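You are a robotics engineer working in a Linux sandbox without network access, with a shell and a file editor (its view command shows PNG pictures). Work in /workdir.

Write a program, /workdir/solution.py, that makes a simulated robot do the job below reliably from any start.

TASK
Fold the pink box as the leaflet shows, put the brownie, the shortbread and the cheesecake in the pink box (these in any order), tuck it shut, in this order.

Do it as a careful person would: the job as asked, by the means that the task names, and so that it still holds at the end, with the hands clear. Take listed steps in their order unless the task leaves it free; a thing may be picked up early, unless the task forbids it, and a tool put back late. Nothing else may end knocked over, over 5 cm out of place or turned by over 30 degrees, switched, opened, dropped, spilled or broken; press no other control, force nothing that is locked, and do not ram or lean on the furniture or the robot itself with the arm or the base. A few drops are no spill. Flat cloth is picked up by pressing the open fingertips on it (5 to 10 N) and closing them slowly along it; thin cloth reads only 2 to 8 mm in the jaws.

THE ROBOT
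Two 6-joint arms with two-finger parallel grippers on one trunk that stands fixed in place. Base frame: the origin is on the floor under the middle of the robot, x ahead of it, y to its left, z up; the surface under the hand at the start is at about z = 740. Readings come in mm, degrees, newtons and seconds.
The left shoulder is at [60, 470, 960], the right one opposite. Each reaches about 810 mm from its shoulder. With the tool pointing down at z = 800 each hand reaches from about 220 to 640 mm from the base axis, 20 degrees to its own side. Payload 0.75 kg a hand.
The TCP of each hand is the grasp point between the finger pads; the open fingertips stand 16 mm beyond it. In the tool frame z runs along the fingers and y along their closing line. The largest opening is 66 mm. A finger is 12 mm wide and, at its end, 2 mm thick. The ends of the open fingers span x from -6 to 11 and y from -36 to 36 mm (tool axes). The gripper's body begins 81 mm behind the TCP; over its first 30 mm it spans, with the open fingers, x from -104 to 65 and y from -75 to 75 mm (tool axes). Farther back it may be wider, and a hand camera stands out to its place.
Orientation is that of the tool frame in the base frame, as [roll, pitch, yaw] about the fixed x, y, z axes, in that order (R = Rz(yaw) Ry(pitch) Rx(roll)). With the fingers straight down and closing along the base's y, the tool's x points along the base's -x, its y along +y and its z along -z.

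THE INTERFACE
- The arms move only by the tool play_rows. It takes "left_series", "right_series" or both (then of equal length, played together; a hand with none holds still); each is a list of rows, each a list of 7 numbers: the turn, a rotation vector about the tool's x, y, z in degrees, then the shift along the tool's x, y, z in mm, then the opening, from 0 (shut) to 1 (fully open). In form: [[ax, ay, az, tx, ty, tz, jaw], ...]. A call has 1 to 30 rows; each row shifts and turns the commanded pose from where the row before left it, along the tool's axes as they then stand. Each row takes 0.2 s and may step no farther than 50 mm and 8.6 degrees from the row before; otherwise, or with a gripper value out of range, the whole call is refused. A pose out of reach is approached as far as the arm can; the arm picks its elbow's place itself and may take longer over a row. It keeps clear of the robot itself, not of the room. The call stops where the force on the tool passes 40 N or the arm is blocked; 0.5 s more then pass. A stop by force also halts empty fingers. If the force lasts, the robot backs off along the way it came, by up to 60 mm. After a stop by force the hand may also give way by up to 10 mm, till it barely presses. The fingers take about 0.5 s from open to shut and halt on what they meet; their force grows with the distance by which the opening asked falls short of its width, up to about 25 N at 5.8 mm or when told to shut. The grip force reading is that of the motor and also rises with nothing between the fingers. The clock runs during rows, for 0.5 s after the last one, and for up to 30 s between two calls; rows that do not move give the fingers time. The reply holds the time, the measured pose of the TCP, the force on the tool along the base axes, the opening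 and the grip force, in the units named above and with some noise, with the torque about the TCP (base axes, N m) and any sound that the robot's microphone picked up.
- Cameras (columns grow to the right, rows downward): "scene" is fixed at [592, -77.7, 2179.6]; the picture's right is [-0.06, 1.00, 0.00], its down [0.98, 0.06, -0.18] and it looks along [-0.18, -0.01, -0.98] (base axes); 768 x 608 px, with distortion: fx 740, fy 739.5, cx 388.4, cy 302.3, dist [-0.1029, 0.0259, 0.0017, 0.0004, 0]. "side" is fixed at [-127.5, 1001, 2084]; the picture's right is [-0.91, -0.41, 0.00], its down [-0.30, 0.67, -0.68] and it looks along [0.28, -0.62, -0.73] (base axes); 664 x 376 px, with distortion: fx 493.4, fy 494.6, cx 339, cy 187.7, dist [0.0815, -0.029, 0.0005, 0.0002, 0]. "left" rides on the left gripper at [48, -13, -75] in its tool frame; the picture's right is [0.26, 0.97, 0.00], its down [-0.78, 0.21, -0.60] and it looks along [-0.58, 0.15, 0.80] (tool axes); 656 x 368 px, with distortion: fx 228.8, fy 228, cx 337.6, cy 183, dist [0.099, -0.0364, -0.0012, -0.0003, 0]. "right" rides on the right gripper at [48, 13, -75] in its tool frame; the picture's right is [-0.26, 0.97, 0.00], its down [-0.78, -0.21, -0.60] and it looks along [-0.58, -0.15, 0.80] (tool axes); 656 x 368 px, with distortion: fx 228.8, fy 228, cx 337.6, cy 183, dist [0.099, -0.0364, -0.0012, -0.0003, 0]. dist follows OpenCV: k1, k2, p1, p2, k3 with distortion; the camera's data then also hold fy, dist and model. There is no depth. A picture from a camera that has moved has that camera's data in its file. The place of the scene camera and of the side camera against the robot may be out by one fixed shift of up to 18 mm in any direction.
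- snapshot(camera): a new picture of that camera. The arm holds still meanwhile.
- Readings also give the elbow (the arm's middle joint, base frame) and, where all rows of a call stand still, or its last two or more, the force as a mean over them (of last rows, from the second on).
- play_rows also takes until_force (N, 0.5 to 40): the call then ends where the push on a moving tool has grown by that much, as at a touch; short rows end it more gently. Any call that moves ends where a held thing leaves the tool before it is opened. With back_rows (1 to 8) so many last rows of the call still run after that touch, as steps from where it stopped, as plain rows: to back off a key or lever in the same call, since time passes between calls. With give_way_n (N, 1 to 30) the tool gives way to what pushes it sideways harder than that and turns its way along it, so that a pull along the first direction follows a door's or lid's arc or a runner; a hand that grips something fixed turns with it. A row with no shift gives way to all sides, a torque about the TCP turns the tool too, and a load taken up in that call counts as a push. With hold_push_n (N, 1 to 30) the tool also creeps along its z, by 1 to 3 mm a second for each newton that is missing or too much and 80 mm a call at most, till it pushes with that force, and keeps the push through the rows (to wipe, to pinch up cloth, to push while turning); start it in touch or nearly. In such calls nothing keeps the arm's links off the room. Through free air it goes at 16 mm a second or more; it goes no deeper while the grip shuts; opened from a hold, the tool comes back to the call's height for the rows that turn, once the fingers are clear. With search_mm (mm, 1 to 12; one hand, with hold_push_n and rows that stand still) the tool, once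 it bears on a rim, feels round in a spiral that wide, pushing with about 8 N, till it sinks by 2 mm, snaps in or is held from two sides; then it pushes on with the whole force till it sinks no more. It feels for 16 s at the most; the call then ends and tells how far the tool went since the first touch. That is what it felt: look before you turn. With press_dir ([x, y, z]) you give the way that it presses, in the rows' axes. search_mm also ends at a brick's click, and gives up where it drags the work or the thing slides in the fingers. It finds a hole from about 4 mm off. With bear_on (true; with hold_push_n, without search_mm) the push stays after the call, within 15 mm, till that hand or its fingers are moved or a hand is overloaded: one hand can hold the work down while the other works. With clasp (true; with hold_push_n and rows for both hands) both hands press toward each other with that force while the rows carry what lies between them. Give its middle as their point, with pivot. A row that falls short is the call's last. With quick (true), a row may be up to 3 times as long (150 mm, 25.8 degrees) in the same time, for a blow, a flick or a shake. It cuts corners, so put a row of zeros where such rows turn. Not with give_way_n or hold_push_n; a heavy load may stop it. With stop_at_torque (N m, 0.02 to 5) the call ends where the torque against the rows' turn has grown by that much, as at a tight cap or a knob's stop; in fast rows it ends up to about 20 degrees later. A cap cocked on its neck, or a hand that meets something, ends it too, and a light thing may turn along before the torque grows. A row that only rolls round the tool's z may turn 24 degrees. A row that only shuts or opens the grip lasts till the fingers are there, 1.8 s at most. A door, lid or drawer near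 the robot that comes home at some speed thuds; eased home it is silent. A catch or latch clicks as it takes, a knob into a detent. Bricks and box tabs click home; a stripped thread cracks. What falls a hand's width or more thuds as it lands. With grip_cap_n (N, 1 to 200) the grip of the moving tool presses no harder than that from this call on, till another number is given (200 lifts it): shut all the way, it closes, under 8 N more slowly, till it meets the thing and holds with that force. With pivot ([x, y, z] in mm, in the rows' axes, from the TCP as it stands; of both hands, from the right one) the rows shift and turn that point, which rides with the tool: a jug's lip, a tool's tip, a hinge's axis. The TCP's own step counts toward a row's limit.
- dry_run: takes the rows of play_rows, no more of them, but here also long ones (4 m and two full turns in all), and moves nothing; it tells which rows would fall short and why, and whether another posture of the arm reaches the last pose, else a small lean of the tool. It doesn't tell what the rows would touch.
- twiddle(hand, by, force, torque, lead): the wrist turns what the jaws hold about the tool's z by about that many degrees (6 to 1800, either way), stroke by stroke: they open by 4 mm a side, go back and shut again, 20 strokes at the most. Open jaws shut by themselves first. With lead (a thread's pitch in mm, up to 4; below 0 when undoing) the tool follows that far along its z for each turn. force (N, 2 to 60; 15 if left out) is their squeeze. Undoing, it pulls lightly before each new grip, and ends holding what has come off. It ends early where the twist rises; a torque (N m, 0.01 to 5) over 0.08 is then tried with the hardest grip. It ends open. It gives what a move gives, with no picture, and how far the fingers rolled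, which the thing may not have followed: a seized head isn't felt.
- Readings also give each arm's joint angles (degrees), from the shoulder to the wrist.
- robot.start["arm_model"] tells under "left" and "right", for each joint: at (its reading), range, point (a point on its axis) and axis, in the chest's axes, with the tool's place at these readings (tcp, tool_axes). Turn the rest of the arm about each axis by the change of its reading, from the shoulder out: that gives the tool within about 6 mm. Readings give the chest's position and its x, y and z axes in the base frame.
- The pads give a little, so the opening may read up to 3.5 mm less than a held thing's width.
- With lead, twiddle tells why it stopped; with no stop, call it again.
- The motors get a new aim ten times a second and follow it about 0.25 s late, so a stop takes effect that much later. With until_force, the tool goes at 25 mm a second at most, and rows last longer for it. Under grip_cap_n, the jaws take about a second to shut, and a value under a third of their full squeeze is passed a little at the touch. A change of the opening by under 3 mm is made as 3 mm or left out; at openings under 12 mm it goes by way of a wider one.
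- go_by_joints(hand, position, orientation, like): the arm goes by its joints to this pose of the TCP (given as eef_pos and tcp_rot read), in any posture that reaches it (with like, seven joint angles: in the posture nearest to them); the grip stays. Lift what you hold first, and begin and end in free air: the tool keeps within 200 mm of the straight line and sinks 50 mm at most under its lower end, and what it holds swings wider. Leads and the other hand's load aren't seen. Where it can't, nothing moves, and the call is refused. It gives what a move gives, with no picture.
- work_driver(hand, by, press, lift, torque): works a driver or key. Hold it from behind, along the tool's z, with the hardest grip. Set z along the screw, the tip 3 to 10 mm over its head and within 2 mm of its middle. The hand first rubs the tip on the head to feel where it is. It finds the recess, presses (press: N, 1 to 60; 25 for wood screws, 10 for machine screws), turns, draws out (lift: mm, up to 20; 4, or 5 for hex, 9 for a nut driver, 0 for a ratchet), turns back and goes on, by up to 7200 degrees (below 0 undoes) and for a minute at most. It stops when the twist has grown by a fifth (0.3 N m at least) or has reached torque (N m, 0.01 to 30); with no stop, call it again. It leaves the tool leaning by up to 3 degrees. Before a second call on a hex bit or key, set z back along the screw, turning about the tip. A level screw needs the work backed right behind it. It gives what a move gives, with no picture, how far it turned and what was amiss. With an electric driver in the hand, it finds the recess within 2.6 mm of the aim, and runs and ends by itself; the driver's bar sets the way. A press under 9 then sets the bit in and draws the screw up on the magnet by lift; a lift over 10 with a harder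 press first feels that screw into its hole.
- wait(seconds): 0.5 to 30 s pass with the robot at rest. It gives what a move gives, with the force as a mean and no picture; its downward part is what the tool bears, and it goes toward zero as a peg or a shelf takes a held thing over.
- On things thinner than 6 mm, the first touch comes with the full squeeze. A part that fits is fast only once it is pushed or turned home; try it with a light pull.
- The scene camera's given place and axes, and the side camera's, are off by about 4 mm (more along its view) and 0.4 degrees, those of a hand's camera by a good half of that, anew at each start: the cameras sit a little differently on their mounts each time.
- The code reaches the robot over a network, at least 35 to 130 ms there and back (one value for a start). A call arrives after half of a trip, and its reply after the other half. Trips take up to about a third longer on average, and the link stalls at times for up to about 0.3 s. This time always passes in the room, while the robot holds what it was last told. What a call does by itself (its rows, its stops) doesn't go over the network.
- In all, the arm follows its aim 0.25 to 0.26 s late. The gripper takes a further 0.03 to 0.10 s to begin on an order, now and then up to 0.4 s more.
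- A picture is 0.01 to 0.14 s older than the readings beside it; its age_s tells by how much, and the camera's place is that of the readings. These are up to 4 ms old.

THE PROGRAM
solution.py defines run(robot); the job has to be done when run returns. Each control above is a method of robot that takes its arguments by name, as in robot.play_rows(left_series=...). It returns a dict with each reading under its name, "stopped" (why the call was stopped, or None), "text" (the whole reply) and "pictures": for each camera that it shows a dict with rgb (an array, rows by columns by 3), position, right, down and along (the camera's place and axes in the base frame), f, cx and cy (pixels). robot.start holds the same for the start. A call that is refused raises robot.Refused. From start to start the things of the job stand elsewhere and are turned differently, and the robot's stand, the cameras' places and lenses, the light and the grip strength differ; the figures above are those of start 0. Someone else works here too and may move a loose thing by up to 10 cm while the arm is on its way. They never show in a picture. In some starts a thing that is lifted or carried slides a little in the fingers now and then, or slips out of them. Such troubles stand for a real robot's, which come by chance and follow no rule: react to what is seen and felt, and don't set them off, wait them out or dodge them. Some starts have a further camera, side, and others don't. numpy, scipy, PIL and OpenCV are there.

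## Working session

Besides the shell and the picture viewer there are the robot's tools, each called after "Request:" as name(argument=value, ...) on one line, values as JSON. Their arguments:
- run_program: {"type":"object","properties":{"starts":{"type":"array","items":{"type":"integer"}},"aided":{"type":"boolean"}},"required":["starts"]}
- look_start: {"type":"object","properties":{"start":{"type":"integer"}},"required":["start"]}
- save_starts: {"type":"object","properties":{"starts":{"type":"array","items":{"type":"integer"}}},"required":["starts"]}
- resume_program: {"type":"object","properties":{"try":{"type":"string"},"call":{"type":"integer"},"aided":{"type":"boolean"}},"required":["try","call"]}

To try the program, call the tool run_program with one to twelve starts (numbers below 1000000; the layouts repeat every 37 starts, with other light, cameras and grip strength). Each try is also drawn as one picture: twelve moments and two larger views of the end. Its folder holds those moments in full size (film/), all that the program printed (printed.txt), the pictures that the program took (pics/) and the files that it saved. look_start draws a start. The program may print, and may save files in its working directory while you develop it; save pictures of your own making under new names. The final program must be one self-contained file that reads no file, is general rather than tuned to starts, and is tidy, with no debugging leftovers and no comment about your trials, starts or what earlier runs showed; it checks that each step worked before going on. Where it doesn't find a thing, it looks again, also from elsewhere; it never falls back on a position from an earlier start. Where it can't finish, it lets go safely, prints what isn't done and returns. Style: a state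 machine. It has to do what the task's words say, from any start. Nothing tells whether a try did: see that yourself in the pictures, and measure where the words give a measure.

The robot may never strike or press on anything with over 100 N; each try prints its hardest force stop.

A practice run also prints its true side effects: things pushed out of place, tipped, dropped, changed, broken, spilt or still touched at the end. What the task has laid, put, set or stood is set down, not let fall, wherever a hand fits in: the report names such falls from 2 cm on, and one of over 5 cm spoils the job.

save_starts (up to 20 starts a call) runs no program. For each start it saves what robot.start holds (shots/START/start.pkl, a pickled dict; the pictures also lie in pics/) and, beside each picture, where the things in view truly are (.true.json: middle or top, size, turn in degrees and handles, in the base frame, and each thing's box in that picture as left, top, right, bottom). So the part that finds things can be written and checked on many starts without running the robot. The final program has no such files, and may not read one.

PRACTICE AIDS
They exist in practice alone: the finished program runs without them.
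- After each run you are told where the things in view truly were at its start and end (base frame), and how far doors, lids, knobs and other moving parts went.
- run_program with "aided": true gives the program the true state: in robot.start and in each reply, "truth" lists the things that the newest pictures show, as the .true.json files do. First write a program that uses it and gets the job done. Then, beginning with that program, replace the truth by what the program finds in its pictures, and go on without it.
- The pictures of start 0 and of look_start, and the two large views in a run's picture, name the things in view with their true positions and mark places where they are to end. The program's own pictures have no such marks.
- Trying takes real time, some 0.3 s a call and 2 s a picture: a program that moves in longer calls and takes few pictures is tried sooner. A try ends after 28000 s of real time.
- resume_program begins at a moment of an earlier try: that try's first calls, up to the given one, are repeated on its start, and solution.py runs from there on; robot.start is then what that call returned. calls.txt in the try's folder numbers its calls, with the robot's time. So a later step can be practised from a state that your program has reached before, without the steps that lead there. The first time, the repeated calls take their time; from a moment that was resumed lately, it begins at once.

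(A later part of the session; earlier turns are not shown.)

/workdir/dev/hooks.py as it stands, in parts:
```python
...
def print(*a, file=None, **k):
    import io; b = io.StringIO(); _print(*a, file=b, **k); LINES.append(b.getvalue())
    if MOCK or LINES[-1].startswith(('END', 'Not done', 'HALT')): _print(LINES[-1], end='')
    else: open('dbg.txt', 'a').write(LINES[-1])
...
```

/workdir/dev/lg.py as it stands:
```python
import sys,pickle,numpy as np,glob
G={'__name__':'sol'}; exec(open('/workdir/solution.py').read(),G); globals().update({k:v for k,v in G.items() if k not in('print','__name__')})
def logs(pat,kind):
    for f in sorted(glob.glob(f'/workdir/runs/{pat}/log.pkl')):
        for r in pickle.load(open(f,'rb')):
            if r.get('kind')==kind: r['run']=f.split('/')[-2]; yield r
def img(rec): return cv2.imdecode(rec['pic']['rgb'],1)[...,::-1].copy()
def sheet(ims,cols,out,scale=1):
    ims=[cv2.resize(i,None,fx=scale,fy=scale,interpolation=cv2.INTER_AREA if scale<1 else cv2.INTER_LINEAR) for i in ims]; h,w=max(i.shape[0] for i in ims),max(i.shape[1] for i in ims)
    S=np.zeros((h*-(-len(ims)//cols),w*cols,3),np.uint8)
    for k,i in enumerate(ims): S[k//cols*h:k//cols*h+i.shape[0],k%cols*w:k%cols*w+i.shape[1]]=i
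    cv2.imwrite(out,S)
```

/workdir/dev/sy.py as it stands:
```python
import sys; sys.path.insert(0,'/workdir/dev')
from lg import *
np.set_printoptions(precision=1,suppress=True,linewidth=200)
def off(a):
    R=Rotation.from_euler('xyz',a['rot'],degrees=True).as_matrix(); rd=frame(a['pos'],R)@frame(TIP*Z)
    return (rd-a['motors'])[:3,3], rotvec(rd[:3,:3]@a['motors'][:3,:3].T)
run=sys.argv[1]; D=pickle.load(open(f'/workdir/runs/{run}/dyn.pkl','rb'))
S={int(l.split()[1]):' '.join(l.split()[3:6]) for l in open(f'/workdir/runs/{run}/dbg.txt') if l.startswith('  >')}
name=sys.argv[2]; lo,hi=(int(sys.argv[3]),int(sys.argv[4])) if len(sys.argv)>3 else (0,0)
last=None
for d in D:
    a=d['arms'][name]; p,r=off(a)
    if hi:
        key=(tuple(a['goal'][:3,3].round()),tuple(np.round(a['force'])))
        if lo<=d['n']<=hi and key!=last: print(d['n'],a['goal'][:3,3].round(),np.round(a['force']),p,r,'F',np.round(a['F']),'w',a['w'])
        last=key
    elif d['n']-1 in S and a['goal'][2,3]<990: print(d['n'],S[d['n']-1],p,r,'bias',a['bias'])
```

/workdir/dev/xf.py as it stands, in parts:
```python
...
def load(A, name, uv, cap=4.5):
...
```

Request:
run_program(starts=[111,112,113,114,115,118,119,120,121,122,123,125], aided=true)

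```text
start 111: the program ran to its end; ended at 3031 s after 1215 calls; force stops 0; side effects: none; picture: runs/105_start111/film.png
truly, at the start (base frame, mm): pink box middle [382.0, -159.0, 741.0], turned 156.0 degrees; brownie middle [333.0, 150.0, 751.0], turned 30.0 degrees; pink box inside top [381.0, -161.0, 743.0], turned 156.0 degrees; shortbread middle [305.0, 276.0, 749.0], turned -62.0 degrees; cheesecake middle [442.0, 141.0, 751.0], turned 73.0 degrees; pink box right front ear middle [325.0, 1.0, 741.0], turned to -0.0 degrees (shut 90.0, open 0.0); pink box inner wall middle [455.0, 5.0, 741.0], turned to 0.0 degrees (shut 90.0, open 0.0); pink box wall top middle [444.0, -21.0, 741.0], turned to -0.0 degrees (shut 90.0, open 0.0); pink box right side middle [275.0, -111.0, 741.0], turned to 0.0 degrees (shut 90.0, open 0.0); pink box front wall middle [432.0, -48.0, 741.0], turned to -0.0 degrees (shut 90.0, open 0.0); pink box right back ear middle [225.0, -222.0, 741.0], turned to 0.0 degrees (shut 90.0, open 0.0); pink box back wall middle [332.0, -271.0, 741.0], turned to -0.0 degrees (shut 90.0, open 0.0); pink box left front ear middle [539.0, -95.0, 741.0], turned to -0.0 degrees (shut 90.0, open 0.0); pink box left side middle [489.0, -207.0, 741.0], turned to 0.0 degrees (shut 90.0, open 0.0); pink box right lid wing middle [185.0, -337.0, 741.0], turned to 0.0 degrees (shut 90.0, open 0.0); pink box left back ear middle [439.0, -318.0, 741.0], turned to 0.0 degrees (shut 90.0, open 0.0)
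truly, at the end (base frame, mm): pink box middle [367.0, 25.0, 741.0], turned 179.0 degrees; brownie middle [359.0, -4.0, 754.0], turned 89.0 degrees; pink box inside top [367.0, 23.0, 743.0], turned 179.0 degrees; shortbread middle [333.0, 59.0, 752.0], turned -1.0 degrees; cheesecake middle [409.0, 58.0, 754.0], turned 179.0 degrees; pink box wall top middle [368.0, 118.0, 793.0], turned to 90.0 degrees (shut 90.0, open 0.0); pink box right front ear middle [305.0, 119.0, 767.0], turned to 89.6 degrees (shut 90.0, open 0.0); pink box front wall middle [368.0, 121.0, 767.0], turned to 89.4 degrees (shut 90.0, open 0.0)
truly, parts that move: pink box right front ear turns from 90 (shut) to 0 (open) degrees: -0 at the start, -4 to 138.6 on the way, 89.6 at the end; pink box inner wall turns from 90 (shut) to 0 (open) degrees: 0 at the start, -0.1 to 124.1 on the way, 89.2 at the end; pink box wall top turns from 90 (shut) to 0 (open) degrees: -0 at the start, -0 to 93.8 on the way, 90 at the end; pink box right side turns from 90 (shut) to 0 (open) degrees: 0 at the start, 0 to 137.3 on the way, 89.4 at the end; pink box front wall turns from 90 (shut) to 0 (open) degrees: -0 at the start, -0.2 to 90.5 on the way, 89.4 at the end; pink box right back ear turns from 90 (shut) to 0 (open) degrees: 0 at the start, -4.1 to 150.8 on the way, 89.4 at the end; pink box back wall turns from 90 (shut) to 0 (open) degrees: -0 at the start, -1 to 90.5 on the way, 87.3 at the end; pink box left front ear turns from 90 (shut) to 0 (open) degrees: -0 at the start, -4 to 140 on the way, 89.6 at the end
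END None troubles 1 visits 1 1 4 4 5 4 3 2 2 2 5 3 2 7 4 5 3 2 3 3 2 2 5 calls 1215 sim 3031 real 1529 cpu 138

start 112: the program ran to its end; ended at 2749 s after 1102 calls; force stops 0; side effects: none; picture: runs/105_start112/film.png
truly, at the start (base frame, mm): pink box middle [332.0, -191.0, 741.0], turned -174.0 degrees; brownie middle [360.0, 90.0, 751.0], turned 157.0 degrees; pink box inside top [332.0, -193.0, 743.0], turned -174.0 degrees; shortbread middle [550.0, 43.0, 749.0], turned -67.0 degrees; cheesecake middle [395.0, 234.0, 751.0], turned 133.0 degrees; pink box left side middle [448.0, -179.0, 741.0], turned to 0.0 degrees (shut 90.0, open 0.0); pink box back wall middle [344.0, -313.0, 741.0], turned to -0.0 degrees (shut 90.0, open 0.0); pink box left back ear middle [460.0, -300.0, 741.0], turned to 0.0 degrees (shut 90.0, open 0.0); pink box front wall middle [319.0, -69.0, 741.0], turned to -0.0 degrees (shut 90.0, open 0.0); pink box right side middle [215.0, -203.0, 741.0], turned to 0.0 degrees (shut 90.0, open 0.0); pink box inner wall middle [313.0, -12.0, 741.0], turned to 0.0 degrees (shut 90.0, open 0.0); pink box wall top middle [316.0, -41.0, 741.0], turned to -0.0 degrees (shut 90.0, open 0.0); pink box left front ear middle [436.0, -57.0, 741.0], turned to -0.0 degrees (shut 90.0, open 0.0); pink box right back ear middle [228.0, -324.0, 741.0], turned to 0.0 degrees (shut 90.0, open 0.0); pink box right front ear middle [203.0, -81.0, 741.0], turned to -0.0 degrees (shut 90.0, open 0.0); pink box lid middle [356.0, -429.0, 741.0], turned to 0.0 degrees (shut 90.0, open 0.0)
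truly, at the end (base frame, mm): pink box middle [367.0, 9.0, 741.0], turned 178.0 degrees; pink box inside top [367.0, 7.0, 743.0], turned 178.0 degrees; shortbread middle [324.0, 42.0, 752.0], turned -3.0 degrees; cheesecake middle [404.0, 42.0, 754.0], turned 178.0 degrees; brass vane wheel middle [624.0, 680.0, 805.0], turned -90.0 degrees; pink box wall top middle [370.0, 102.0, 792.0], turned to 90.6 degrees (shut 90.0, open 0.0)
truly, parts that move: pink box left side turns from 90 (shut) to 0 (open) degrees: 0 at the start, 0 to 137.6 on the way, 89.4 at the end; pink box back wall turns from 90 (shut) to 0 (open) degrees: -0 at the start, -0.8 to 90.5 on the way, 87.7 at the end; pink box left back ear turns from 90 (shut) to 0 (open) degrees: 0 at the start, -4.6 to 154.8 on the way, 89.5 at the end; pink box front wall turns from 90 (shut) to 0 (open) degrees: -0 at the start, -0.2 to 90.6 on the way, 89.4 at the end; pink box right side turns from 90 (shut) to 0 (open) degrees: 0 at the start, 0 to 137.6 on the way, 89.4 at the end; pink box inner wall turns from 90 (shut) to 0 (open) degrees: 0 at the start, -0.3 to 124.2 on the way, 88.6 at the end; pink box wall top turns from 90 (shut) to 0 (open) degrees: -0 at the start, -0 to 93.9 on the way, 90.6 at the end; pink box left front ear turns from 90 (shut) to 0 (open) degrees: -0 at the start, -4.5 to 139.5 on the way, 89.6 at the end
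END None troubles 0 visits 1 1 3 3 4 4 3 2 2 2 5 3 2 6 3 5 3 2 3 3 2 2 4 calls 1102 sim 2749 real 1458 cpu 134

start 113: the program ran to its end; ended at 2838 s after 1170 calls; force stops 0; side effects: none; picture: runs/105_start113/film.png
truly, at the start (base frame, mm): pink box middle [441.0, -74.0, 741.0], turned 172.0 degrees; brownie middle [627.0, 112.0, 751.0], turned -22.0 degrees; pink box inside top [441.0, -75.0, 743.0], turned 172.0 degrees; shortbread middle [422.0, 255.0, 749.0], turned 97.0 degrees; cheesecake middle [333.0, 180.0, 751.0], turned 30.0 degrees; pink box right side middle [325.0, -57.0, 741.0], turned to 0.0 degrees (shut 90.0, open 0.0); pink box right back ear middle [308.0, -178.0, 741.0], turned to 0.0 degrees (shut 90.0, open 0.0); pink box back wall middle [424.0, -195.0, 741.0], turned to -0.0 degrees (shut 90.0, open 0.0); pink box right front ear middle [342.0, 64.0, 741.0], turned to -0.0 degrees (shut 90.0, open 0.0); pink box front wall middle [458.0, 47.0, 741.0], turned to -0.0 degrees (shut 90.0, open 0.0); pink box wall top middle [462.0, 76.0, 741.0], turned to -0.0 degrees (shut 90.0, open 0.0); pink box right lid wing middle [301.0, -299.0, 741.0], turned to 0.0 degrees (shut 90.0, open 0.0); pink box left side middle [557.0, -90.0, 741.0], turned to 0.0 degrees (shut 90.0, open 0.0); pink box inner wall middle [466.0, 104.0, 741.0], turned to 0.0 degrees (shut 90.0, open 0.0); pink box lid middle [408.0, -311.0, 741.0], turned to 0.0 degrees (shut 90.0, open 0.0); pink box left back ear middle [540.0, -211.0, 741.0], turned to 0.0 degrees (shut 90.0, open 0.0)
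truly, at the end (base frame, mm): pink box middle [358.0, 27.0, 741.0], turned 178.0 degrees; brownie middle [351.0, -1.0, 754.0], turned -2.0 degrees; pink box inside top [358.0, 25.0, 743.0], turned 178.0 degrees; shortbread middle [322.0, 64.0, 752.0], turned 178.0 degrees; cheesecake middle [396.0, 61.0, 754.0], turned 177.0 degrees; pink box wall top middle [361.0, 121.0, 792.0], turned to 91.1 degrees (shut 90.0, open 0.0); pink box right front ear middle [299.0, 123.0, 767.0], turned to 89.6 degrees (shut 90.0, open 0.0); pink box front wall middle [361.0, 124.0, 767.0], turned to 89.4 degrees (shut 90.0, open 0.0); pink box inner wall middle [361.0, 117.0, 767.0], turned to 88.1 degrees (shut 90.0, open 0.0); pink box lid flap middle [361.0, 112.0, 773.0], turned to 87.6 degrees (shut 90.0, open 0.0)
truly, parts that move: pink box right side turns from 90 (shut) to 0 (open) degrees: 0 at the start, 0 to 138.6 on the way, 89.3 at the end; pink box right back ear turns from 90 (shut) to 0 (open) degrees: 0 at the start, -6.1 to 152.7 on the way, 89.4 at the end; pink box back wall turns from 90 (shut) to 0 (open) degrees: -0 at the start, -1.3 to 89.9 on the way, 87 at the end; pink box right front ear turns from 90 (shut) to 0 (open) degrees: -0 at the start, -5.9 to 139.4 on the way, 89.6 at the end; pink box front wall turns from 90 (shut) to 0 (open) degrees: -0 at the start, -0.2 to 90.5 on the way, 89.4 at the end; pink box wall top turns from 90 (shut) to 0 (open) degrees: -0 at the start, -0 to 93.9 on the way, 91.1 at the end; pink box right lid wing turns from 90 (shut) to 0 (open) degrees: 0 at the start, 0 to 160.3 on the way, 94.9 at the end; pink box left side turns from 90 (shut) to 0 (open) degrees: 0 at the start, 0 to 137.8 on the way, 89.9 at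 the end
END None troubles 0 visits 1 1 3 3 5 4 3 2 2 2 5 3 2 6 5 5 3 2 3 3 2 2 4 calls 1170 sim 2838 real 1479 cpu 134

start 114: the program ran to its end; ended at 2776 s after 1132 calls; force stops 1, the hardest at 40 N; side effects: none; picture: runs/105_start114/film.png
truly, at the start (base frame, mm): pink box middle [353.0, -283.0, 741.0], turned 177.0 degrees; brownie middle [332.0, 76.0, 751.0], turned 149.0 degrees; pink box inside top [353.0, -285.0, 743.0], turned 177.0 degrees; shortbread middle [510.0, 84.0, 749.0], turned -118.0 degrees; cheesecake middle [572.0, -79.0, 751.0], turned -32.0 degrees; pink box left side middle [470.0, -289.0, 741.0], turned to 0.0 degrees (shut 90.0, open 0.0); pink box front wall middle [359.0, -161.0, 741.0], turned to -0.0 degrees (shut 90.0, open 0.0); pink box back wall middle [347.0, -405.0, 741.0], turned to -0.0 degrees (shut 90.0, open 0.0); pink box right side middle [236.0, -277.0, 741.0], turned to 0.0 degrees (shut 90.0, open 0.0); pink box wall top middle [361.0, -132.0, 741.0], turned to -0.0 degrees (shut 90.0, open 0.0); pink box left front ear middle [476.0, -167.0, 741.0], turned to -0.0 degrees (shut 90.0, open 0.0); pink box left back ear middle [464.0, -411.0, 741.0], turned to 0.0 degrees (shut 90.0, open 0.0); pink box right front ear middle [243.0, -155.0, 741.0], turned to -0.0 degrees (shut 90.0, open 0.0); pink box inner wall middle [362.0, -104.0, 741.0], turned to 0.0 degrees (shut 90.0, open 0.0); pink box right back ear middle [230.0, -399.0, 741.0], turned to 0.0 degrees (shut 90.0, open 0.0); pink box lid middle [341.0, -522.0, 741.0], turned to 0.0 degrees (shut 90.0, open 0.0)
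truly, at the end (base frame, mm): pink box middle [369.0, 22.0, 741.0], turned 178.0 degrees; brownie middle [362.0, -7.0, 754.0], turned 178.0 degrees; pink box inside top [369.0, 20.0, 743.0], turned 178.0 degrees; cheesecake middle [409.0, 53.0, 754.0], turned 178.0 degrees; steel bell bracket middle [509.0, 700.0, 779.0], turned -90.0 degrees; brass vane wheel middle [624.0, 580.0, 805.0], turned -90.0 degrees; pink box wall top middle [372.0, 116.0, 793.0], turned to 90.3 degrees (shut 90.0, open 0.0); chime parts board middle [586.0, 635.0, 786.0], turned -90.0 degrees; pink box front wall middle [372.0, 119.0, 767.0], turned to 89.4 degrees (shut 90.0, open 0.0)
truly, parts that move: pink box left side turns from 90 (shut) to 0 (open) degrees: 0 at the start, 0 to 138.6 on the way, 89.6 at the end; pink box front wall turns from 90 (shut) to 0 (open) degrees: -0 at the start, -0.2 to 90.5 on the way, 89.4 at the end; pink box back wall turns from 90 (shut) to 0 (open) degrees: -0 at the start, -1 to 90.5 on the way, 87.6 at the end; pink box right side turns from 90 (shut) to 0 (open) degrees: 0 at the start, 0 to 138.1 on the way, 89.3 at the end; pink box wall top turns from 90 (shut) to 0 (open) degrees: -0 at the start, -0 to 94 on the way, 90.3 at the end; pink box left front ear turns from 90 (shut) to 0 (open) degrees: -0 at the start, -5.9 to 140.9 on the way, 89.6 at the end; pink box left back ear turns from 90 (shut) to 0 (open) degrees: 0 at the start, -6.1 to 153.5 on the way, 89.6 at the end; pink box right front ear turns from 90 (shut) to 0 (open) degrees: -0 at the start, -5.1 to 138.5 on the way, 89.6 at the end
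END None troubles 1 visits 1 1 6 1 5 4 3 2 2 2 4 3 2 6 4 5 3 2 3 3 2 2 3 calls 1132 sim 2776 real 1485 cpu 143

start 115: the program ran to its end; ended at 3034 s after 1220 calls; force stops 0; side effects: none; picture: runs/105_start115/film.png
truly, at the start (base frame, mm): pink box middle [390.0, -278.0, 741.0], turned 154.0 degrees; brownie middle [319.0, 41.0, 751.0], turned -158.0 degrees; pink box inside top [390.0, -279.0, 743.0], turned 154.0 degrees; shortbread middle [480.0, -10.0, 749.0], turned -171.0 degrees; cheesecake middle [427.0, 67.0, 751.0], turned 89.0 degrees; pink box back wall middle [336.0, -387.0, 741.0], turned to -0.0 degrees (shut 90.0, open 0.0); pink box right side middle [285.0, -226.0, 741.0], turned to 0.0 degrees (shut 90.0, open 0.0); pink box left side middle [495.0, -330.0, 741.0], turned to 0.0 degrees (shut 90.0, open 0.0); pink box right back ear middle [231.0, -335.0, 741.0], turned to 0.0 degrees (shut 90.0, open 0.0); pink box front wall middle [445.0, -168.0, 741.0], turned to -0.0 degrees (shut 90.0, open 0.0); pink box left back ear middle [441.0, -439.0, 741.0], turned to 0.0 degrees (shut 90.0, open 0.0); pink box right front ear middle [340.0, -116.0, 741.0], turned to -0.0 degrees (shut 90.0, open 0.0); pink box wall top middle [457.0, -142.0, 741.0], turned to -0.0 degrees (shut 90.0, open 0.0); pink box left front ear middle [550.0, -220.0, 741.0], turned to -0.0 degrees (shut 90.0, open 0.0); pink box lid middle [284.0, -492.0, 741.0], turned to 0.0 degrees (shut 90.0, open 0.0); pink box inner wall middle [470.0, -117.0, 741.0], turned to 0.0 degrees (shut 90.0, open 0.0)
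truly, at the end (base frame, mm): pink box middle [373.0, 22.0, 741.0], turned 179.0 degrees; brownie middle [365.0, -9.0, 754.0], turned -91.0 degrees; pink box inside top [373.0, 20.0, 743.0], turned 179.0 degrees; shortbread middle [333.0, 59.0, 752.0], turned -1.0 degrees; cheesecake middle [412.0, 57.0, 754.0], turned 179.0 degrees; brass vane wheel middle [574.0, 630.0, 805.0], turned -90.0 degrees; chime parts board middle [536.0, 685.0, 786.0], turned -90.0 degrees; pink box wall top middle [374.0, 116.0, 793.0], turned to 88.7 degrees (shut 90.0, open 0.0); pink box right front ear middle [312.0, 116.0, 767.0], turned to 89.6 degrees (shut 90.0, open 0.0); pink box front wall middle [374.0, 119.0, 767.0], turned to 89.4 degrees (shut 90.0, open 0.0)
truly, parts that move: pink box back wall turns from 90 (shut) to 0 (open) degrees: -0 at the start, -1.1 to 90.5 on the way, 87 at the end; pink box right side turns from 90 (shut) to 0 (open) degrees: 0 at the start, 0 to 136.6 on the way, 89.2 at the end; pink box left side turns from 90 (shut) to 0 (open) degrees: 0 at the start, 0 to 137.5 on the way, 89.3 at the end; pink box right back ear turns from 90 (shut) to 0 (open) degrees: 0 at the start, -3.1 to 154.5 on the way, 89.4 at the end; pink box front wall turns from 90 (shut) to 0 (open) degrees: -0 at the start, -0.2 to 90.5 on the way, 89.4 at the end; pink box left back ear turns from 90 (shut) to 0 (open) degrees: 0 at the start, -4.4 to 153 on the way, 89.4 at the end; pink box right front ear turns from 90 (shut) to 0 (open) degrees: -0 at the start, -2.9 to 137.4 on the way, 89.6 at the end; pink box wall top turns from 90 (shut) to 0 (open) degrees: -0 at the start, -0 to 91.4 on the way, 88.7 at the end
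END None troubles 1 visits 1 1 4 4 5 4 3 2 2 2 5 5 2 6 3 5 3 2 3 3 2 2 4 calls 1220 sim 3034 real 1525 cpu 133

start 118: the program ran to its end; ended at 2888 s after 1184 calls; force stops 1, the hardest at 40 N; side effects: none; picture: runs/105_start118/film.png
truly, at the start (base frame, mm): pink box middle [469.0, -137.0, 741.0], turned -164.0 degrees; brownie middle [543.0, 261.0, 751.0], turned -163.0 degrees; pink box inside top [470.0, -139.0, 743.0], turned -164.0 degrees; shortbread middle [419.0, 211.0, 749.0], turned -73.0 degrees; cheesecake middle [537.0, 175.0, 751.0], turned -172.0 degrees; pink box right front ear middle [323.0, -51.0, 741.0], turned to -0.0 degrees (shut 90.0, open 0.0); pink box right side middle [356.0, -169.0, 741.0], turned to 0.0 degrees (shut 90.0, open 0.0); pink box front wall middle [436.0, -19.0, 741.0], turned to -0.0 degrees (shut 90.0, open 0.0); pink box wall top middle [428.0, 8.0, 741.0], turned to -0.0 degrees (shut 90.0, open 0.0); pink box inner wall middle [421.0, 36.0, 741.0], turned to 0.0 degrees (shut 90.0, open 0.0); pink box right back ear middle [389.0, -286.0, 741.0], turned to 0.0 degrees (shut 90.0, open 0.0); pink box left front ear middle [549.0, 12.0, 741.0], turned to -0.0 degrees (shut 90.0, open 0.0); pink box back wall middle [502.0, -255.0, 741.0], turned to -0.0 degrees (shut 90.0, open 0.0); pink box left side middle [582.0, -106.0, 741.0], turned to 0.0 degrees (shut 90.0, open 0.0); pink box left back ear middle [615.0, -223.0, 741.0], turned to 0.0 degrees (shut 90.0, open 0.0); pink box right lid wing middle [431.0, -400.0, 741.0], turned to 0.0 degrees (shut 90.0, open 0.0)
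truly, at the end (base frame, mm): pink box middle [371.0, 21.0, 741.0], turned 180.0 degrees; brownie middle [364.0, -6.0, 754.0], turned -91.0 degrees; pink box inside top [371.0, 19.0, 743.0], turned 180.0 degrees; shortbread middle [333.0, 54.0, 752.0], turned -1.0 degrees; cheesecake middle [413.0, 54.0, 754.0], turned 0.0 degrees; pink box wall top middle [372.0, 114.0, 792.0], turned to 91.0 degrees (shut 90.0, open 0.0); pink box right front ear middle [309.0, 114.0, 767.0], turned to 89.6 degrees (shut 90.0, open 0.0); pink box front wall middle [372.0, 117.0, 767.0], turned to 89.4 degrees (shut 90.0, open 0.0)
truly, parts that move: pink box right front ear turns from 90 (shut) to 0 (open) degrees: -0 at the start, -5.7 to 139.6 on the way, 89.6 at the end; pink box right side turns from 90 (shut) to 0 (open) degrees: 0 at the start, 0 to 138.4 on the way, 89.4 at the end; pink box front wall turns from 90 (shut) to 0 (open) degrees: -0 at the start, -0.2 to 90.5 on the way, 89.4 at the end; pink box wall top turns from 90 (shut) to 0 (open) degrees: -0 at the start, -0 to 93.9 on the way, 91 at the end; pink box inner wall turns from 90 (shut) to 0 (open) degrees: 0 at the start, 0 to 123.8 on the way, 88.2 at the end; pink box right back ear turns from 90 (shut) to 0 (open) degrees: 0 at the start, -5.9 to 152.3 on the way, 89.4 at the end; pink box left front ear turns from 90 (shut) to 0 (open) degrees: -0 at the start, -4.8 to 136.4 on the way, 89.6 at the end; pink box back wall turns from 90 (shut) to 0 (open) degrees: -0 at the start, -1.1 to 90.5 on the way, 87.2 at the end
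END None troubles 1 visits 1 1 2 5 5 4 3 2 2 2 5 3 2 6 4 5 3 2 3 3 2 2 4 calls 1184 sim 2888 real 1496 cpu 129

start 119: the program ran to its end; ended at 2663 s after 1085 calls; force stops 0; side effects: none; picture: runs/105_start119/film.png
truly, at the start (base frame, mm): pink box middle [403.0, -156.0, 741.0], turned 179.0 degrees; brownie middle [291.0, 159.0, 751.0], turned -125.0 degrees; pink box inside top [403.0, -158.0, 743.0], turned 179.0 degrees; shortbread middle [394.0, 163.0, 749.0], turned 60.0 degrees; cheesecake middle [539.0, 135.0, 751.0], turned 57.0 degrees; pink box right side middle [286.0, -154.0, 741.0], turned to 0.0 degrees (shut 90.0, open 0.0); pink box back wall middle [401.0, -278.0, 741.0], turned to -0.0 degrees (shut 90.0, open 0.0); pink box front wall middle [405.0, -34.0, 741.0], turned to -0.0 degrees (shut 90.0, open 0.0); pink box left side middle [520.0, -158.0, 741.0], turned to 0.0 degrees (shut 90.0, open 0.0); pink box right back ear middle [284.0, -276.0, 741.0], turned to 0.0 degrees (shut 90.0, open 0.0); pink box wall top middle [405.0, -5.0, 741.0], turned to -0.0 degrees (shut 90.0, open 0.0); pink box right front ear middle [288.0, -32.0, 741.0], turned to -0.0 degrees (shut 90.0, open 0.0); pink box left back ear middle [518.0, -280.0, 741.0], turned to 0.0 degrees (shut 90.0, open 0.0); pink box inner wall middle [406.0, 24.0, 741.0], turned to 0.0 degrees (shut 90.0, open 0.0); pink box left front ear middle [522.0, -35.0, 741.0], turned to -0.0 degrees (shut 90.0, open 0.0); pink box lid middle [399.0, -395.0, 741.0], turned to 0.0 degrees (shut 90.0, open 0.0)
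truly, at the end (base frame, mm): pink box middle [366.0, 24.0, 741.0], turned 180.0 degrees; brownie middle [359.0, -7.0, 754.0], turned -91.0 degrees; pink box inside top [366.0, 23.0, 743.0], turned 180.0 degrees; shortbread middle [328.0, 57.0, 752.0], turned 180.0 degrees; cheesecake middle [404.0, 57.0, 754.0], turned 179.0 degrees; brass vane wheel middle [624.0, 630.0, 805.0], turned -90.0 degrees; pink box wall top middle [367.0, 118.0, 792.0], turned to 90.8 degrees (shut 90.0, open 0.0); steel bell bracket middle [509.0, 750.0, 779.0], turned -90.0 degrees; pink box right front ear middle [305.0, 118.0, 767.0], turned to 89.6 degrees (shut 90.0, open 0.0); pink box front wall middle [367.0, 121.0, 767.0], turned to 89.4 degrees (shut 90.0, open 0.0)
truly, parts that move: pink box right side turns from 90 (shut) to 0 (open) degrees: 0 at the start, 0 to 136.7 on the way, 89.3 at the end; pink box back wall turns from 90 (shut) to 0 (open) degrees: -0 at the start, -0.6 to 90.5 on the way, 87.1 at the end; pink box front wall turns from 90 (shut) to 0 (open) degrees: -0 at the start, -0.2 to 90.5 on the way, 89.4 at the end; pink box left side turns from 90 (shut) to 0 (open) degrees: 0 at the start, 0 to 136.8 on the way, 89.5 at the end; pink box right back ear turns from 90 (shut) to 0 (open) degrees: 0 at the start, -3.2 to 153.2 on the way, 89.4 at the end; pink box wall top turns from 90 (shut) to 0 (open) degrees: -0 at the start, -0 to 93.8 on the way, 90.8 at the end; pink box right front ear turns from 90 (shut) to 0 (open) degrees: -0 at the start, -3.1 to 141.5 on the way, 89.6 at the end; pink box left back ear turns from 90 (shut) to 0 (open) degrees: 0 at the start, -3.4 to 155.2 on the way, 89.4 at the end
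END None troubles 0 visits 1 1 4 1 5 4 3 2 2 2 5 3 2 6 3 5 3 2 3 3 2 2 4 calls 1085 sim 2663 real 1410 cpu 133

start 120: the program ran to its end; ended at 2697 s after 1112 calls; force stops 0; side effects: none; picture: runs/105_start120/film.png
truly, at the start (base frame, mm): pink box middle [426.0, -46.0, 741.0], turned 168.0 degrees; brownie middle [314.0, 182.0, 751.0], turned -22.0 degrees; pink box inside top [426.0, -48.0, 743.0], turned 168.0 degrees; shortbread middle [375.0, 311.0, 749.0], turned 7.0 degrees; cheesecake middle [639.0, 284.0, 751.0], turned -113.0 degrees; pink box right side middle [311.0, -22.0, 741.0], turned to 0.0 degrees (shut 90.0, open 0.0); pink box right back ear middle [287.0, -141.0, 741.0], turned to 0.0 degrees (shut 90.0, open 0.0); pink box back wall middle [401.0, -166.0, 741.0], turned to -0.0 degrees (shut 90.0, open 0.0); pink box right front ear middle [337.0, 98.0, 741.0], turned to -0.0 degrees (shut 90.0, open 0.0); pink box front wall middle [451.0, 73.0, 741.0], turned to -0.0 degrees (shut 90.0, open 0.0); pink box wall top middle [457.0, 102.0, 741.0], turned to -0.0 degrees (shut 90.0, open 0.0); pink box left side middle [541.0, -70.0, 741.0], turned to 0.0 degrees (shut 90.0, open 0.0); pink box inner wall middle [463.0, 130.0, 741.0], turned to 0.0 degrees (shut 90.0, open 0.0); pink box left back ear middle [516.0, -189.0, 741.0], turned to 0.0 degrees (shut 90.0, open 0.0); pink box left front ear middle [566.0, 50.0, 741.0], turned to -0.0 degrees (shut 90.0, open 0.0); pink box right lid wing middle [271.0, -262.0, 741.0], turned to 0.0 degrees (shut 90.0, open 0.0)
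truly, at the end (base frame, mm): pink box middle [372.0, 25.0, 741.0], turned 179.0 degrees; brownie middle [364.0, -6.0, 754.0], turned -1.0 degrees; pink box inside top [372.0, 24.0, 743.0], turned 179.0 degrees; shortbread middle [331.0, 59.0, 752.0], turned 179.0 degrees; cheesecake middle [412.0, 59.0, 754.0], turned -1.0 degrees; pink box wall top middle [374.0, 119.0, 793.0], turned to 88.6 degrees (shut 90.0, open 0.0); pink box right front ear middle [311.0, 120.0, 767.0], turned to 89.6 degrees (shut 90.0, open 0.0); pink box front wall middle [374.0, 122.0, 767.0], turned to 89.4 degrees (shut 90.0, open 0.0)
truly, parts that move: pink box right side turns from 90 (shut) to 0 (open) degrees: 0 at the start, 0 to 138.9 on the way, 89.5 at the end; pink box right back ear turns from 90 (shut) to 0 (open) degrees: 0 at the start, -6.6 to 148.4 on the way, 89.4 at the end; pink box back wall turns from 90 (shut) to 0 (open) degrees: -0 at the start, -1.1 to 90.5 on the way, 87.7 at the end; pink box right front ear turns from 90 (shut) to 0 (open) degrees: -0 at the start, -6.4 to 140.2 on the way, 89.6 at the end; pink box front wall turns from 90 (shut) to 0 (open) degrees: -0 at the start, -1.1 to 90.6 on the way, 89.4 at the end; pink box wall top turns from 90 (shut) to 0 (open) degrees: -0 at the start, -0.5 to 93.9 on the way, 88.6 at the end; pink box left side turns from 90 (shut) to 0 (open) degrees: 0 at the start, 0 to 137.4 on the way, 89.4 at the end; pink box inner wall turns from 90 (shut) to 0 (open) degrees: 0 at the start, 0 to 125.1 on the way, 90.6 at the end
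END None troubles 0 visits 1 1 3 3 5 4 3 2 2 2 5 3 2 6 3 5 3 2 3 3 2 2 4 calls 1112 sim 2696 real 1407 cpu 130

start 121: the program ran to its end; ended at 2956 s after 1227 calls; force stops 0; side effects: none; picture: runs/105_start121/film.png
truly, at the start (base frame, mm): pink box middle [344.0, -248.0, 741.0], turned -160.0 degrees; brownie middle [332.0, 63.0, 751.0], turned -30.0 degrees; pink box inside top [345.0, -249.0, 743.0], turned -160.0 degrees; shortbread middle [451.0, 130.0, 749.0], turned 28.0 degrees; cheesecake middle [503.0, -15.0, 751.0], turned -1.0 degrees; pink box inner wall middle [284.0, -79.0, 741.0], turned to 0.0 degrees (shut 90.0, open 0.0); pink box left front ear middle [413.0, -93.0, 741.0], turned to -0.0 degrees (shut 90.0, open 0.0); pink box wall top middle [294.0, -105.0, 741.0], turned to -0.0 degrees (shut 90.0, open 0.0); pink box left back ear middle [495.0, -323.0, 741.0], turned to 0.0 degrees (shut 90.0, open 0.0); pink box back wall middle [385.0, -363.0, 741.0], turned to -0.0 degrees (shut 90.0, open 0.0); pink box front wall middle [303.0, -133.0, 741.0], turned to -0.0 degrees (shut 90.0, open 0.0); pink box left side middle [455.0, -208.0, 741.0], turned to 0.0 degrees (shut 90.0, open 0.0); box leaflet middle [676.0, -323.0, 873.0], turned -93.0 degrees; pink box left lid wing middle [527.0, -440.0, 741.0], turned to 0.0 degrees (shut 90.0, open 0.0); pink box lid middle [425.0, -473.0, 741.0], turned to 0.0 degrees (shut 90.0, open 0.0); pink box right back ear middle [275.0, -402.0, 741.0], turned to 0.0 degrees (shut 90.0, open 0.0)
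truly, at the end (base frame, mm): pink box middle [371.0, 16.0, 741.0], turned 179.0 degrees; brownie middle [362.0, -12.0, 754.0], turned 89.0 degrees; pink box inside top [371.0, 14.0, 743.0], turned 179.0 degrees; shortbread middle [332.0, 49.0, 752.0], turned 179.0 degrees; cheesecake middle [410.0, 48.0, 754.0], turned 179.0 degrees; brass vane wheel middle [574.0, 580.0, 805.0], turned -90.0 degrees; steel bell bracket middle [459.0, 700.0, 779.0], turned -90.0 degrees; chime parts board middle [536.0, 635.0, 786.0], turned -90.0 degrees; pink box wall top middle [372.0, 109.0, 793.0], turned to 90.5 degrees (shut 90.0, open 0.0); pink box right front ear middle [310.0, 110.0, 767.0], turned to 89.6 degrees (shut 90.0, open 0.0)
truly, parts that move: pink box inner wall turns from 90 (shut) to 0 (open) degrees: 0 at the start, 0 to 124.5 on the way, 88.7 at the end; pink box left front ear turns from 90 (shut) to 0 (open) degrees: -0 at the start, -3.7 to 141.3 on the way, 89.6 at the end; pink box wall top turns from 90 (shut) to 0 (open) degrees: -0 at the start, -0 to 94 on the way, 90.5 at the end; pink box left back ear turns from 90 (shut) to 0 (open) degrees: 0 at the start, -3.8 to 153 on the way, 89.4 at the end; pink box back wall turns from 90 (shut) to 0 (open) degrees: -0 at the start, -1.6 to 90.5 on the way, 87.2 at the end; pink box front wall turns from 90 (shut) to 0 (open) degrees: -0 at the start, -0.2 to 90.5 on the way, 89.4 at the end; pink box left side turns from 90 (shut) to 0 (open) degrees: 0 at the start, 0 to 137.1 on the way, 89.4 at the end; pink box left lid wing turns from 90 (shut) to 0 (open) degrees: 0 at the start, 0 to 150.4 on the way, 89.4 at the end
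END None troubles 0 visits 1 1 4 6 5 4 3 2 2 2 5 3 2 6 3 6 3 2 3 3 2 2 5 calls 1227 sim 2956 real 1500 cpu 140

start 122: the program ran to its end; ended at 2783 s after 1118 calls; force stops 0; side effects: none; picture: runs/105_start122/film.png
truly, at the start (base frame, mm): pink box middle [449.0, -212.0, 741.0], turned 166.0 degrees; brownie middle [599.0, 27.0, 751.0], turned 22.0 degrees; pink box inside top [449.0, -213.0, 743.0], turned 166.0 degrees; shortbread middle [367.0, 120.0, 749.0], turned -57.0 degrees; cheesecake middle [583.0, 246.0, 751.0], turned 25.0 degrees; pink box right front ear middle [366.0, -64.0, 741.0], turned to -0.0 degrees (shut 90.0, open 0.0); pink box right side middle [336.0, -182.0, 741.0], turned to 0.0 degrees (shut 90.0, open 0.0); pink box inner wall middle [494.0, -38.0, 741.0], turned to 0.0 degrees (shut 90.0, open 0.0); pink box wall top middle [487.0, -65.0, 741.0], turned to -0.0 degrees (shut 90.0, open 0.0); pink box right back ear middle [306.0, -300.0, 741.0], turned to 0.0 degrees (shut 90.0, open 0.0); pink box front wall middle [480.0, -93.0, 741.0], turned to -0.0 degrees (shut 90.0, open 0.0); pink box back wall middle [419.0, -330.0, 741.0], turned to -0.0 degrees (shut 90.0, open 0.0)
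truly, at the end (base frame, mm): pink box middle [365.0, 24.0, 741.0], turned 178.0 degrees; brownie middle [359.0, -7.0, 754.0], turned 88.0 degrees; pink box inside top [365.0, 23.0, 743.0], turned 178.0 degrees; cheesecake middle [408.0, 57.0, 754.0], turned 178.0 degrees; pink box wall top middle [368.0, 118.0, 792.0], turned to 90.6 degrees (shut 90.0, open 0.0); pink box right front ear middle [305.0, 120.0, 767.0], turned to 89.6 degrees (shut 90.0, open 0.0); pink box front wall middle [368.0, 121.0, 767.0], turned to 89.4 degrees (shut 90.0, open 0.0); pink box inner wall middle [368.0, 114.0, 767.0], turned to 88.6 degrees (shut 90.0, open 0.0)
truly, parts that move: pink box right front ear turns from 90 (shut) to 0 (open) degrees: -0 at the start, -3.7 to 137.1 on the way, 89.6 at the end; pink box right side turns from 90 (shut) to 0 (open) degrees: 0 at the start, 0 to 137.1 on the way, 89.3 at the end; pink box inner wall turns from 90 (shut) to 0 (open) degrees: 0 at the start, 0 to 125.7 on the way, 88.6 at the end; pink box wall top turns from 90 (shut) to 0 (open) degrees: -0 at the start, -0 to 93.9 on the way, 90.6 at the end; pink box right back ear turns from 90 (shut) to 0 (open) degrees: 0 at the start, -3.8 to 151.7 on the way, 89.4 at the end; pink box front wall turns from 90 (shut) to 0 (open) degrees: -0 at the start, -0.2 to 90.6 on the way, 89.4 at the end; pink box back wall turns from 90 (shut) to 0 (open) degrees: -0 at the start, -1.5 to 90.5 on the way, 87.6 at the end; pink box right lid wing turns from 90 (shut) to 0 (open) degrees: 0 at the start, 0 to 157.8 on the way, 93.8 at the end
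END None troubles 0 visits 1 1 3 3 6 4 3 2 2 2 5 3 2 5 3 5 3 2 3 3 2 2 4 calls 1118 sim 2783 real 1438 cpu 129

start 123: the program ran to its end; ended at 2727 s after 1123 calls; force stops 0; side effects: none; picture: runs/105_start123/film.png
truly, at the start (base frame, mm): pink box middle [339.0, -192.0, 741.0], turned -179.0 degrees; brownie middle [465.0, 46.0, 751.0], turned -111.0 degrees; pink box inside top [339.0, -194.0, 743.0], turned -179.0 degrees; shortbread middle [286.0, 167.0, 749.0], turned 174.0 degrees; cheesecake middle [300.0, 61.0, 751.0], turned 176.0 degrees; pink box back wall middle [341.0, -315.0, 741.0], turned to -0.0 degrees (shut 90.0, open 0.0); pink box inner wall middle [336.0, -13.0, 741.0], turned to 0.0 degrees (shut 90.0, open 0.0); pink box right side middle [222.0, -194.0, 741.0], turned to 0.0 degrees (shut 90.0, open 0.0); pink box right back ear middle [224.0, -316.0, 741.0], turned to 0.0 degrees (shut 90.0, open 0.0); pink box wall top middle [337.0, -41.0, 741.0], turned to -0.0 degrees (shut 90.0, open 0.0); pink box left side middle [456.0, -190.0, 741.0], turned to 0.0 degrees (shut 90.0, open 0.0); pink box left back ear middle [458.0, -312.0, 741.0], turned to 0.0 degrees (shut 90.0, open 0.0); pink box front wall middle [337.0, -70.0, 741.0], turned to -0.0 degrees (shut 90.0, open 0.0); pink box right front ear middle [220.0, -72.0, 741.0], turned to -0.0 degrees (shut 90.0, open 0.0); pink box lid middle [343.0, -432.0, 741.0], turned to 0.0 degrees (shut 90.0, open 0.0); pink box right lid wing middle [236.0, -437.0, 741.0], turned to 0.0 degrees (shut 90.0, open 0.0)
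truly, at the end (base frame, mm): pink box middle [366.0, 24.0, 741.0], turned 176.0 degrees; brownie middle [355.0, -5.0, 754.0], turned -94.0 degrees; pink box inside top [366.0, 22.0, 743.0], turned 176.0 degrees; shortbread middle [326.0, 63.0, 752.0], turned -4.0 degrees; cheesecake middle [405.0, 56.0, 754.0], turned -5.0 degrees; pink box wall top middle [372.0, 117.0, 793.0], turned to 89.2 degrees (shut 90.0, open 0.0); pink box right front ear middle [310.0, 121.0, 767.0], turned to 89.6 degrees (shut 90.0, open 0.0); pink box front wall middle [372.0, 120.0, 767.0], turned to 89.4 degrees (shut 90.0, open 0.0); pink box inner wall middle [372.0, 113.0, 767.0], turned to 90.0 degrees (shut 90.0, open 0.0)
truly, parts that move: pink box back wall turns from 90 (shut) to 0 (open) degrees: -0 at the start, -1.2 to 90 on the way, 87.1 at the end; pink box inner wall turns from 90 (shut) to 0 (open) degrees: 0 at the start, 0 to 121.9 on the way, 90 at the end; pink box right side turns from 90 (shut) to 0 (open) degrees: 0 at the start, 0 to 138.3 on the way, 89.5 at the end; pink box right back ear turns from 90 (shut) to 0 (open) degrees: 0 at the start, -5.6 to 148.9 on the way, 89.4 at the end; pink box wall top turns from 90 (shut) to 0 (open) degrees: -0 at the start, -0 to 94 on the way, 89.2 at the end; pink box left side turns from 90 (shut) to 0 (open) degrees: 0 at the start, 0 to 134.7 on the way, 89.6 at the end; pink box left back ear turns from 90 (shut) to 0 (open) degrees: 0 at the start, -0.9 to 152.4 on the way, 89.4 at the end; pink box front wall turns from 90 (shut) to 0 (open) degrees: -0 at the start, -0.7 to 90.5 on the way, 89.4 at the end
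END None troubles 2 visits 1 1 5 1 4 4 3 2 2 2 5 3 2 5 3 5 3 2 3 4 2 2 4 calls 1123 sim 2727 real 1389 cpu 136

start 125: the program ran to its end; ended at 2889 s after 1160 calls; force stops 0; side effects: none; picture: runs/105_start125/film.png
truly, at the start (base frame, mm): pink box middle [411.0, -153.0, 741.0], turned -165.0 degrees; brownie middle [398.0, 126.0, 751.0], turned 7.0 degrees; pink box inside top [411.0, -155.0, 743.0], turned -165.0 degrees; shortbread middle [506.0, 86.0, 749.0], turned -109.0 degrees; cheesecake middle [604.0, 142.0, 751.0], turned -166.0 degrees; pink box inner wall middle [365.0, 21.0, 741.0], turned to 0.0 degrees (shut 90.0, open 0.0); pink box right side middle [297.0, -183.0, 741.0], turned to 0.0 degrees (shut 90.0, open 0.0); pink box wall top middle [372.0, -7.0, 741.0], turned to -0.0 degrees (shut 90.0, open 0.0); pink box right front ear middle [266.0, -64.0, 741.0], turned to -0.0 degrees (shut 90.0, open 0.0); pink box front wall middle [380.0, -35.0, 741.0], turned to -0.0 degrees (shut 90.0, open 0.0); pink box left front ear middle [493.0, -5.0, 741.0], turned to -0.0 degrees (shut 90.0, open 0.0); pink box right back ear middle [328.0, -300.0, 741.0], turned to 0.0 degrees (shut 90.0, open 0.0); pink box back wall middle [442.0, -271.0, 741.0], turned to -0.0 degrees (shut 90.0, open 0.0); pink box left side middle [524.0, -123.0, 741.0], turned to 0.0 degrees (shut 90.0, open 0.0); pink box left back ear middle [555.0, -241.0, 741.0], turned to 0.0 degrees (shut 90.0, open 0.0); pink box right lid wing middle [368.0, -415.0, 741.0], turned to 0.0 degrees (shut 90.0, open 0.0)
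truly, at the end (base frame, mm): pink box middle [373.0, 19.0, 741.0], turned 179.0 degrees; brownie middle [366.0, -11.0, 754.0], turned 89.0 degrees; pink box inside top [373.0, 18.0, 743.0], turned 179.0 degrees; shortbread middle [338.0, 54.0, 752.0], turned -2.0 degrees; cheesecake middle [415.0, 52.0, 754.0], turned -2.0 degrees; pink box wall top middle [376.0, 113.0, 792.0], turned to 90.8 degrees (shut 90.0, open 0.0); pink box right front ear middle [313.0, 114.0, 767.0], turned to 89.6 degrees (shut 90.0, open 0.0); pink box front wall middle [376.0, 116.0, 767.0], turned to 89.4 degrees (shut 90.0, open 0.0)
truly, parts that move: pink box inner wall turns from 90 (shut) to 0 (open) degrees: 0 at the start, 0 to 125.2 on the way, 88.4 at the end; pink box right side turns from 90 (shut) to 0 (open) degrees: 0 at the start, 0 to 137.7 on the way, 89.3 at the end; pink box wall top turns from 90 (shut) to 0 (open) degrees: -0 at the start, -0 to 93.9 on the way, 90.8 at the end; pink box right front ear turns from 90 (shut) to 0 (open) degrees: -0 at the start, -4.5 to 140 on the way, 89.6 at the end; pink box front wall turns from 90 (shut) to 0 (open) degrees: -0 at the start, -0.8 to 90.9 on the way, 89.4 at the end; pink box left front ear turns from 90 (shut) to 0 (open) degrees: -0 at the start, -4.4 to 139.5 on the way, 89.6 at the end; pink box right back ear turns from 90 (shut) to 0 (open) degrees: 0 at the start, -4.7 to 152.6 on the way, 89.4 at the end; pink box back wall turns from 90 (shut) to 0 (open) degrees: -0 at the start, -1.8 to 90.5 on the way, 87.1 at the end
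END None troubles 0 visits 1 1 4 4 6 4 3 2 2 2 5 3 2 6 3 5 3 2 3 3 2 2 5 calls 1160 sim 2889 real 1489 cpu 139
```

```bash
cd /workdir; for d in runs/105_start*; do echo $d $(grep -h '^Trouble' $d/dbg.txt | cut -c9-95); done; python3 - <<'EOF'
import pickle,glob
for f in sorted(glob.glob('/workdir/runs/105_start*/log.pkl')):
    L=[r for r in pickle.load(open(f,'rb')) if r['kind']=='look']
    A=L[-1]['angles']; print(f.split('/')[-2], {k:round(float(A[k]),1) for k in ('back','lid','flap','far wing','near wing','rim','inner','front')})
EOF
tail -9 runs/105_start111/dbg.txt | cut -c1-160; tail -8 runs/105_start113/dbg.txt | cut -c1-160; python3 dev/sy.py 105_start115 right | cut -c1-100 | awk 'NR%6==0'
```

```text
runs/105_start111 (set the cakes aside): the brownie is no longer there
runs/105_start112
runs/105_start113
runs/105_start114 (raise the near wing): stopped in row 3 (right hand): the force on the tool passed its
runs/105_start115 (lock the front wall): the inner wall did not roll over
runs/105_start118 (raise the near wing): stopped in row 4 (right hand): the force on the tool passed its
runs/105_start119
runs/105_start120
runs/105_start121
runs/105_start122
runs/105_start123 (set the cakes aside): the shortbread slipped out of the fingers (put in the cheesecake): the cheesecake slipped out of the fingers
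runs/105_start125
105_start111 {'back': 87.3, 'lid': 93.5, 'flap': 86.3, 'far wing': 93.5, 'near wing': 94.8, 'rim': 90.0, 'inner': 89.2, 'front': 89.4}
105_start112 {'back': 87.7, 'lid': 93.4, 'flap': 86.4, 'far wing': 94.8, 'near wing': 93.9, 'rim': 90.6, 'inner': 88.6, 'front': 89.4}
105_start113 {'back': 87.2, 'lid': 92.1, 'flap': 87.6, 'far wing': 94.1, 'near wing': 94.9, 'rim': 91.1, 'inner': 88.1, 'front': 89.4}
105_start114 {'back': 87.6, 'lid': 93.2, 'flap': 86.5, 'far wing': 87.9, 'near wing': 90.8, 'rim': 90.3, 'inner': 88.9, 'front': 89.4}
105_start115 {'back': 87.3, 'lid': 92.5, 'flap': 87.2, 'far wing': 88.6, 'near wing': 94.0, 'rim': 88.7, 'inner': 90.5, 'front': 89.4}
105_start118 {'back': 87.3, 'lid': 93.3, 'flap': 86.5, 'far wing': 94.8, 'near wing': 92.1, 'rim': 91.0, 'inner': 88.2, 'front': 89.4}
105_start119 {'back': 88.4, 'lid': 92.8, 'flap': 86.9, 'far wing': 96.1, 'near wing': 95.7, 'rim': 90.8, 'inner': 88.4, 'front': 89.4}
105_start120 {'back': 88.4, 'lid': 93.6, 'flap': 86.1, 'far wing': 94.1, 'near wing': 93.5, 'rim': 88.6, 'inner': 90.6, 'front': 89.4}
105_start121 {'back': 87.3, 'lid': 93.4, 'flap': 86.3, 'far wing': 89.4, 'near wing': 94.6, 'rim': 90.5, 'inner': 88.7, 'front': 89.4}
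105_start122 {'back': 87.6, 'lid': 93.1, 'flap': 86.6, 'far wing': 93.9, 'near wing': 93.8, 'rim': 90.6, 'inner': 88.6, 'front': 89.4}
105_start123 {'back': 87.1, 'lid': 93.8, 'flap': 86.0, 'far wing': 95.7, 'near wing': 90.2, 'rim': 89.2, 'inner': 90.0, 'front': 89.4}
105_start125 {'back': 88.4, 'lid': 92.7, 'flap': 87.0, 'far wing': 95.2, 'near wing': 93.3, 'rim': 90.8, 'inner': 88.4, 'front': 89.4}
  > 1122 2803s bend_lid margin 50
    look 1144 flap [370.  22.  90.] BW=51 LID=48 FL=60 fbe=89 
  > 1144 2876s tuck margin 43
    look 1189 flap [367.  23.  89.] BW=87 LID=89 FL=90 
  > 1189 2964s press_lid margin 38
    look 1202 flap [367.  23.  89.] LID=93 FL=87 
  > 1202 2995s press_lid margin 38
    look 1214 flap [367.  23.  89.] FL=86 
Done: tuck the box shut
    look 1082 flap [370.  23.  90.] FL=59 
  > 1082 2633s bend_lid margin 48
    look 1108 flap [370.  24.  90.] BW=52 LID=50 FL=59 fbe=90 
  > 1108 2712s tuck margin 43
    look 1156 flap [368.  27.  88.] BW=87 LID=87 FL=91 ERR [ 1.3 -0.5  0.1] FL=-15 q0.90/165
  > 1156 2801s press_lid margin 39
    look 1169 flap [368.  27.  88.] LID=92 FL=88 
Done: tuck the box shut
266 carry right far [ 2.7 -2.1  2.7] [ 0.2 -0.9 -0.6] bias [ 0.1 -0.8 -0.2 -0.1  0.3 -0.1]
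401 turn_ear far front [-0.4 -3.3 -2.9] [-0.7 -0.2 -0.2] bias [ 0.2 -0.7 -0.3  0.6  0.2 -0.5]
638 level_rim 0 margin [ -0.7  -3.  -17.1] [-1.5  0.2 -0.4] bias [ 0.1 -0.7  0.2  0.   0.1  0.4]
761 prise flap 0 [ 4.7 -1.1 -1.5] [ 0.4 -0.9 -0.2] bias [ 0.4 -0.9 -0.1 -0.1  0.8  0.1]
883 carry right near [ 3.  -2.5  1.2] [ 0.  -0.5 -0.7] bias [ 0.3 -0.6 -0.4 -0.3  0.4  0.8]
```

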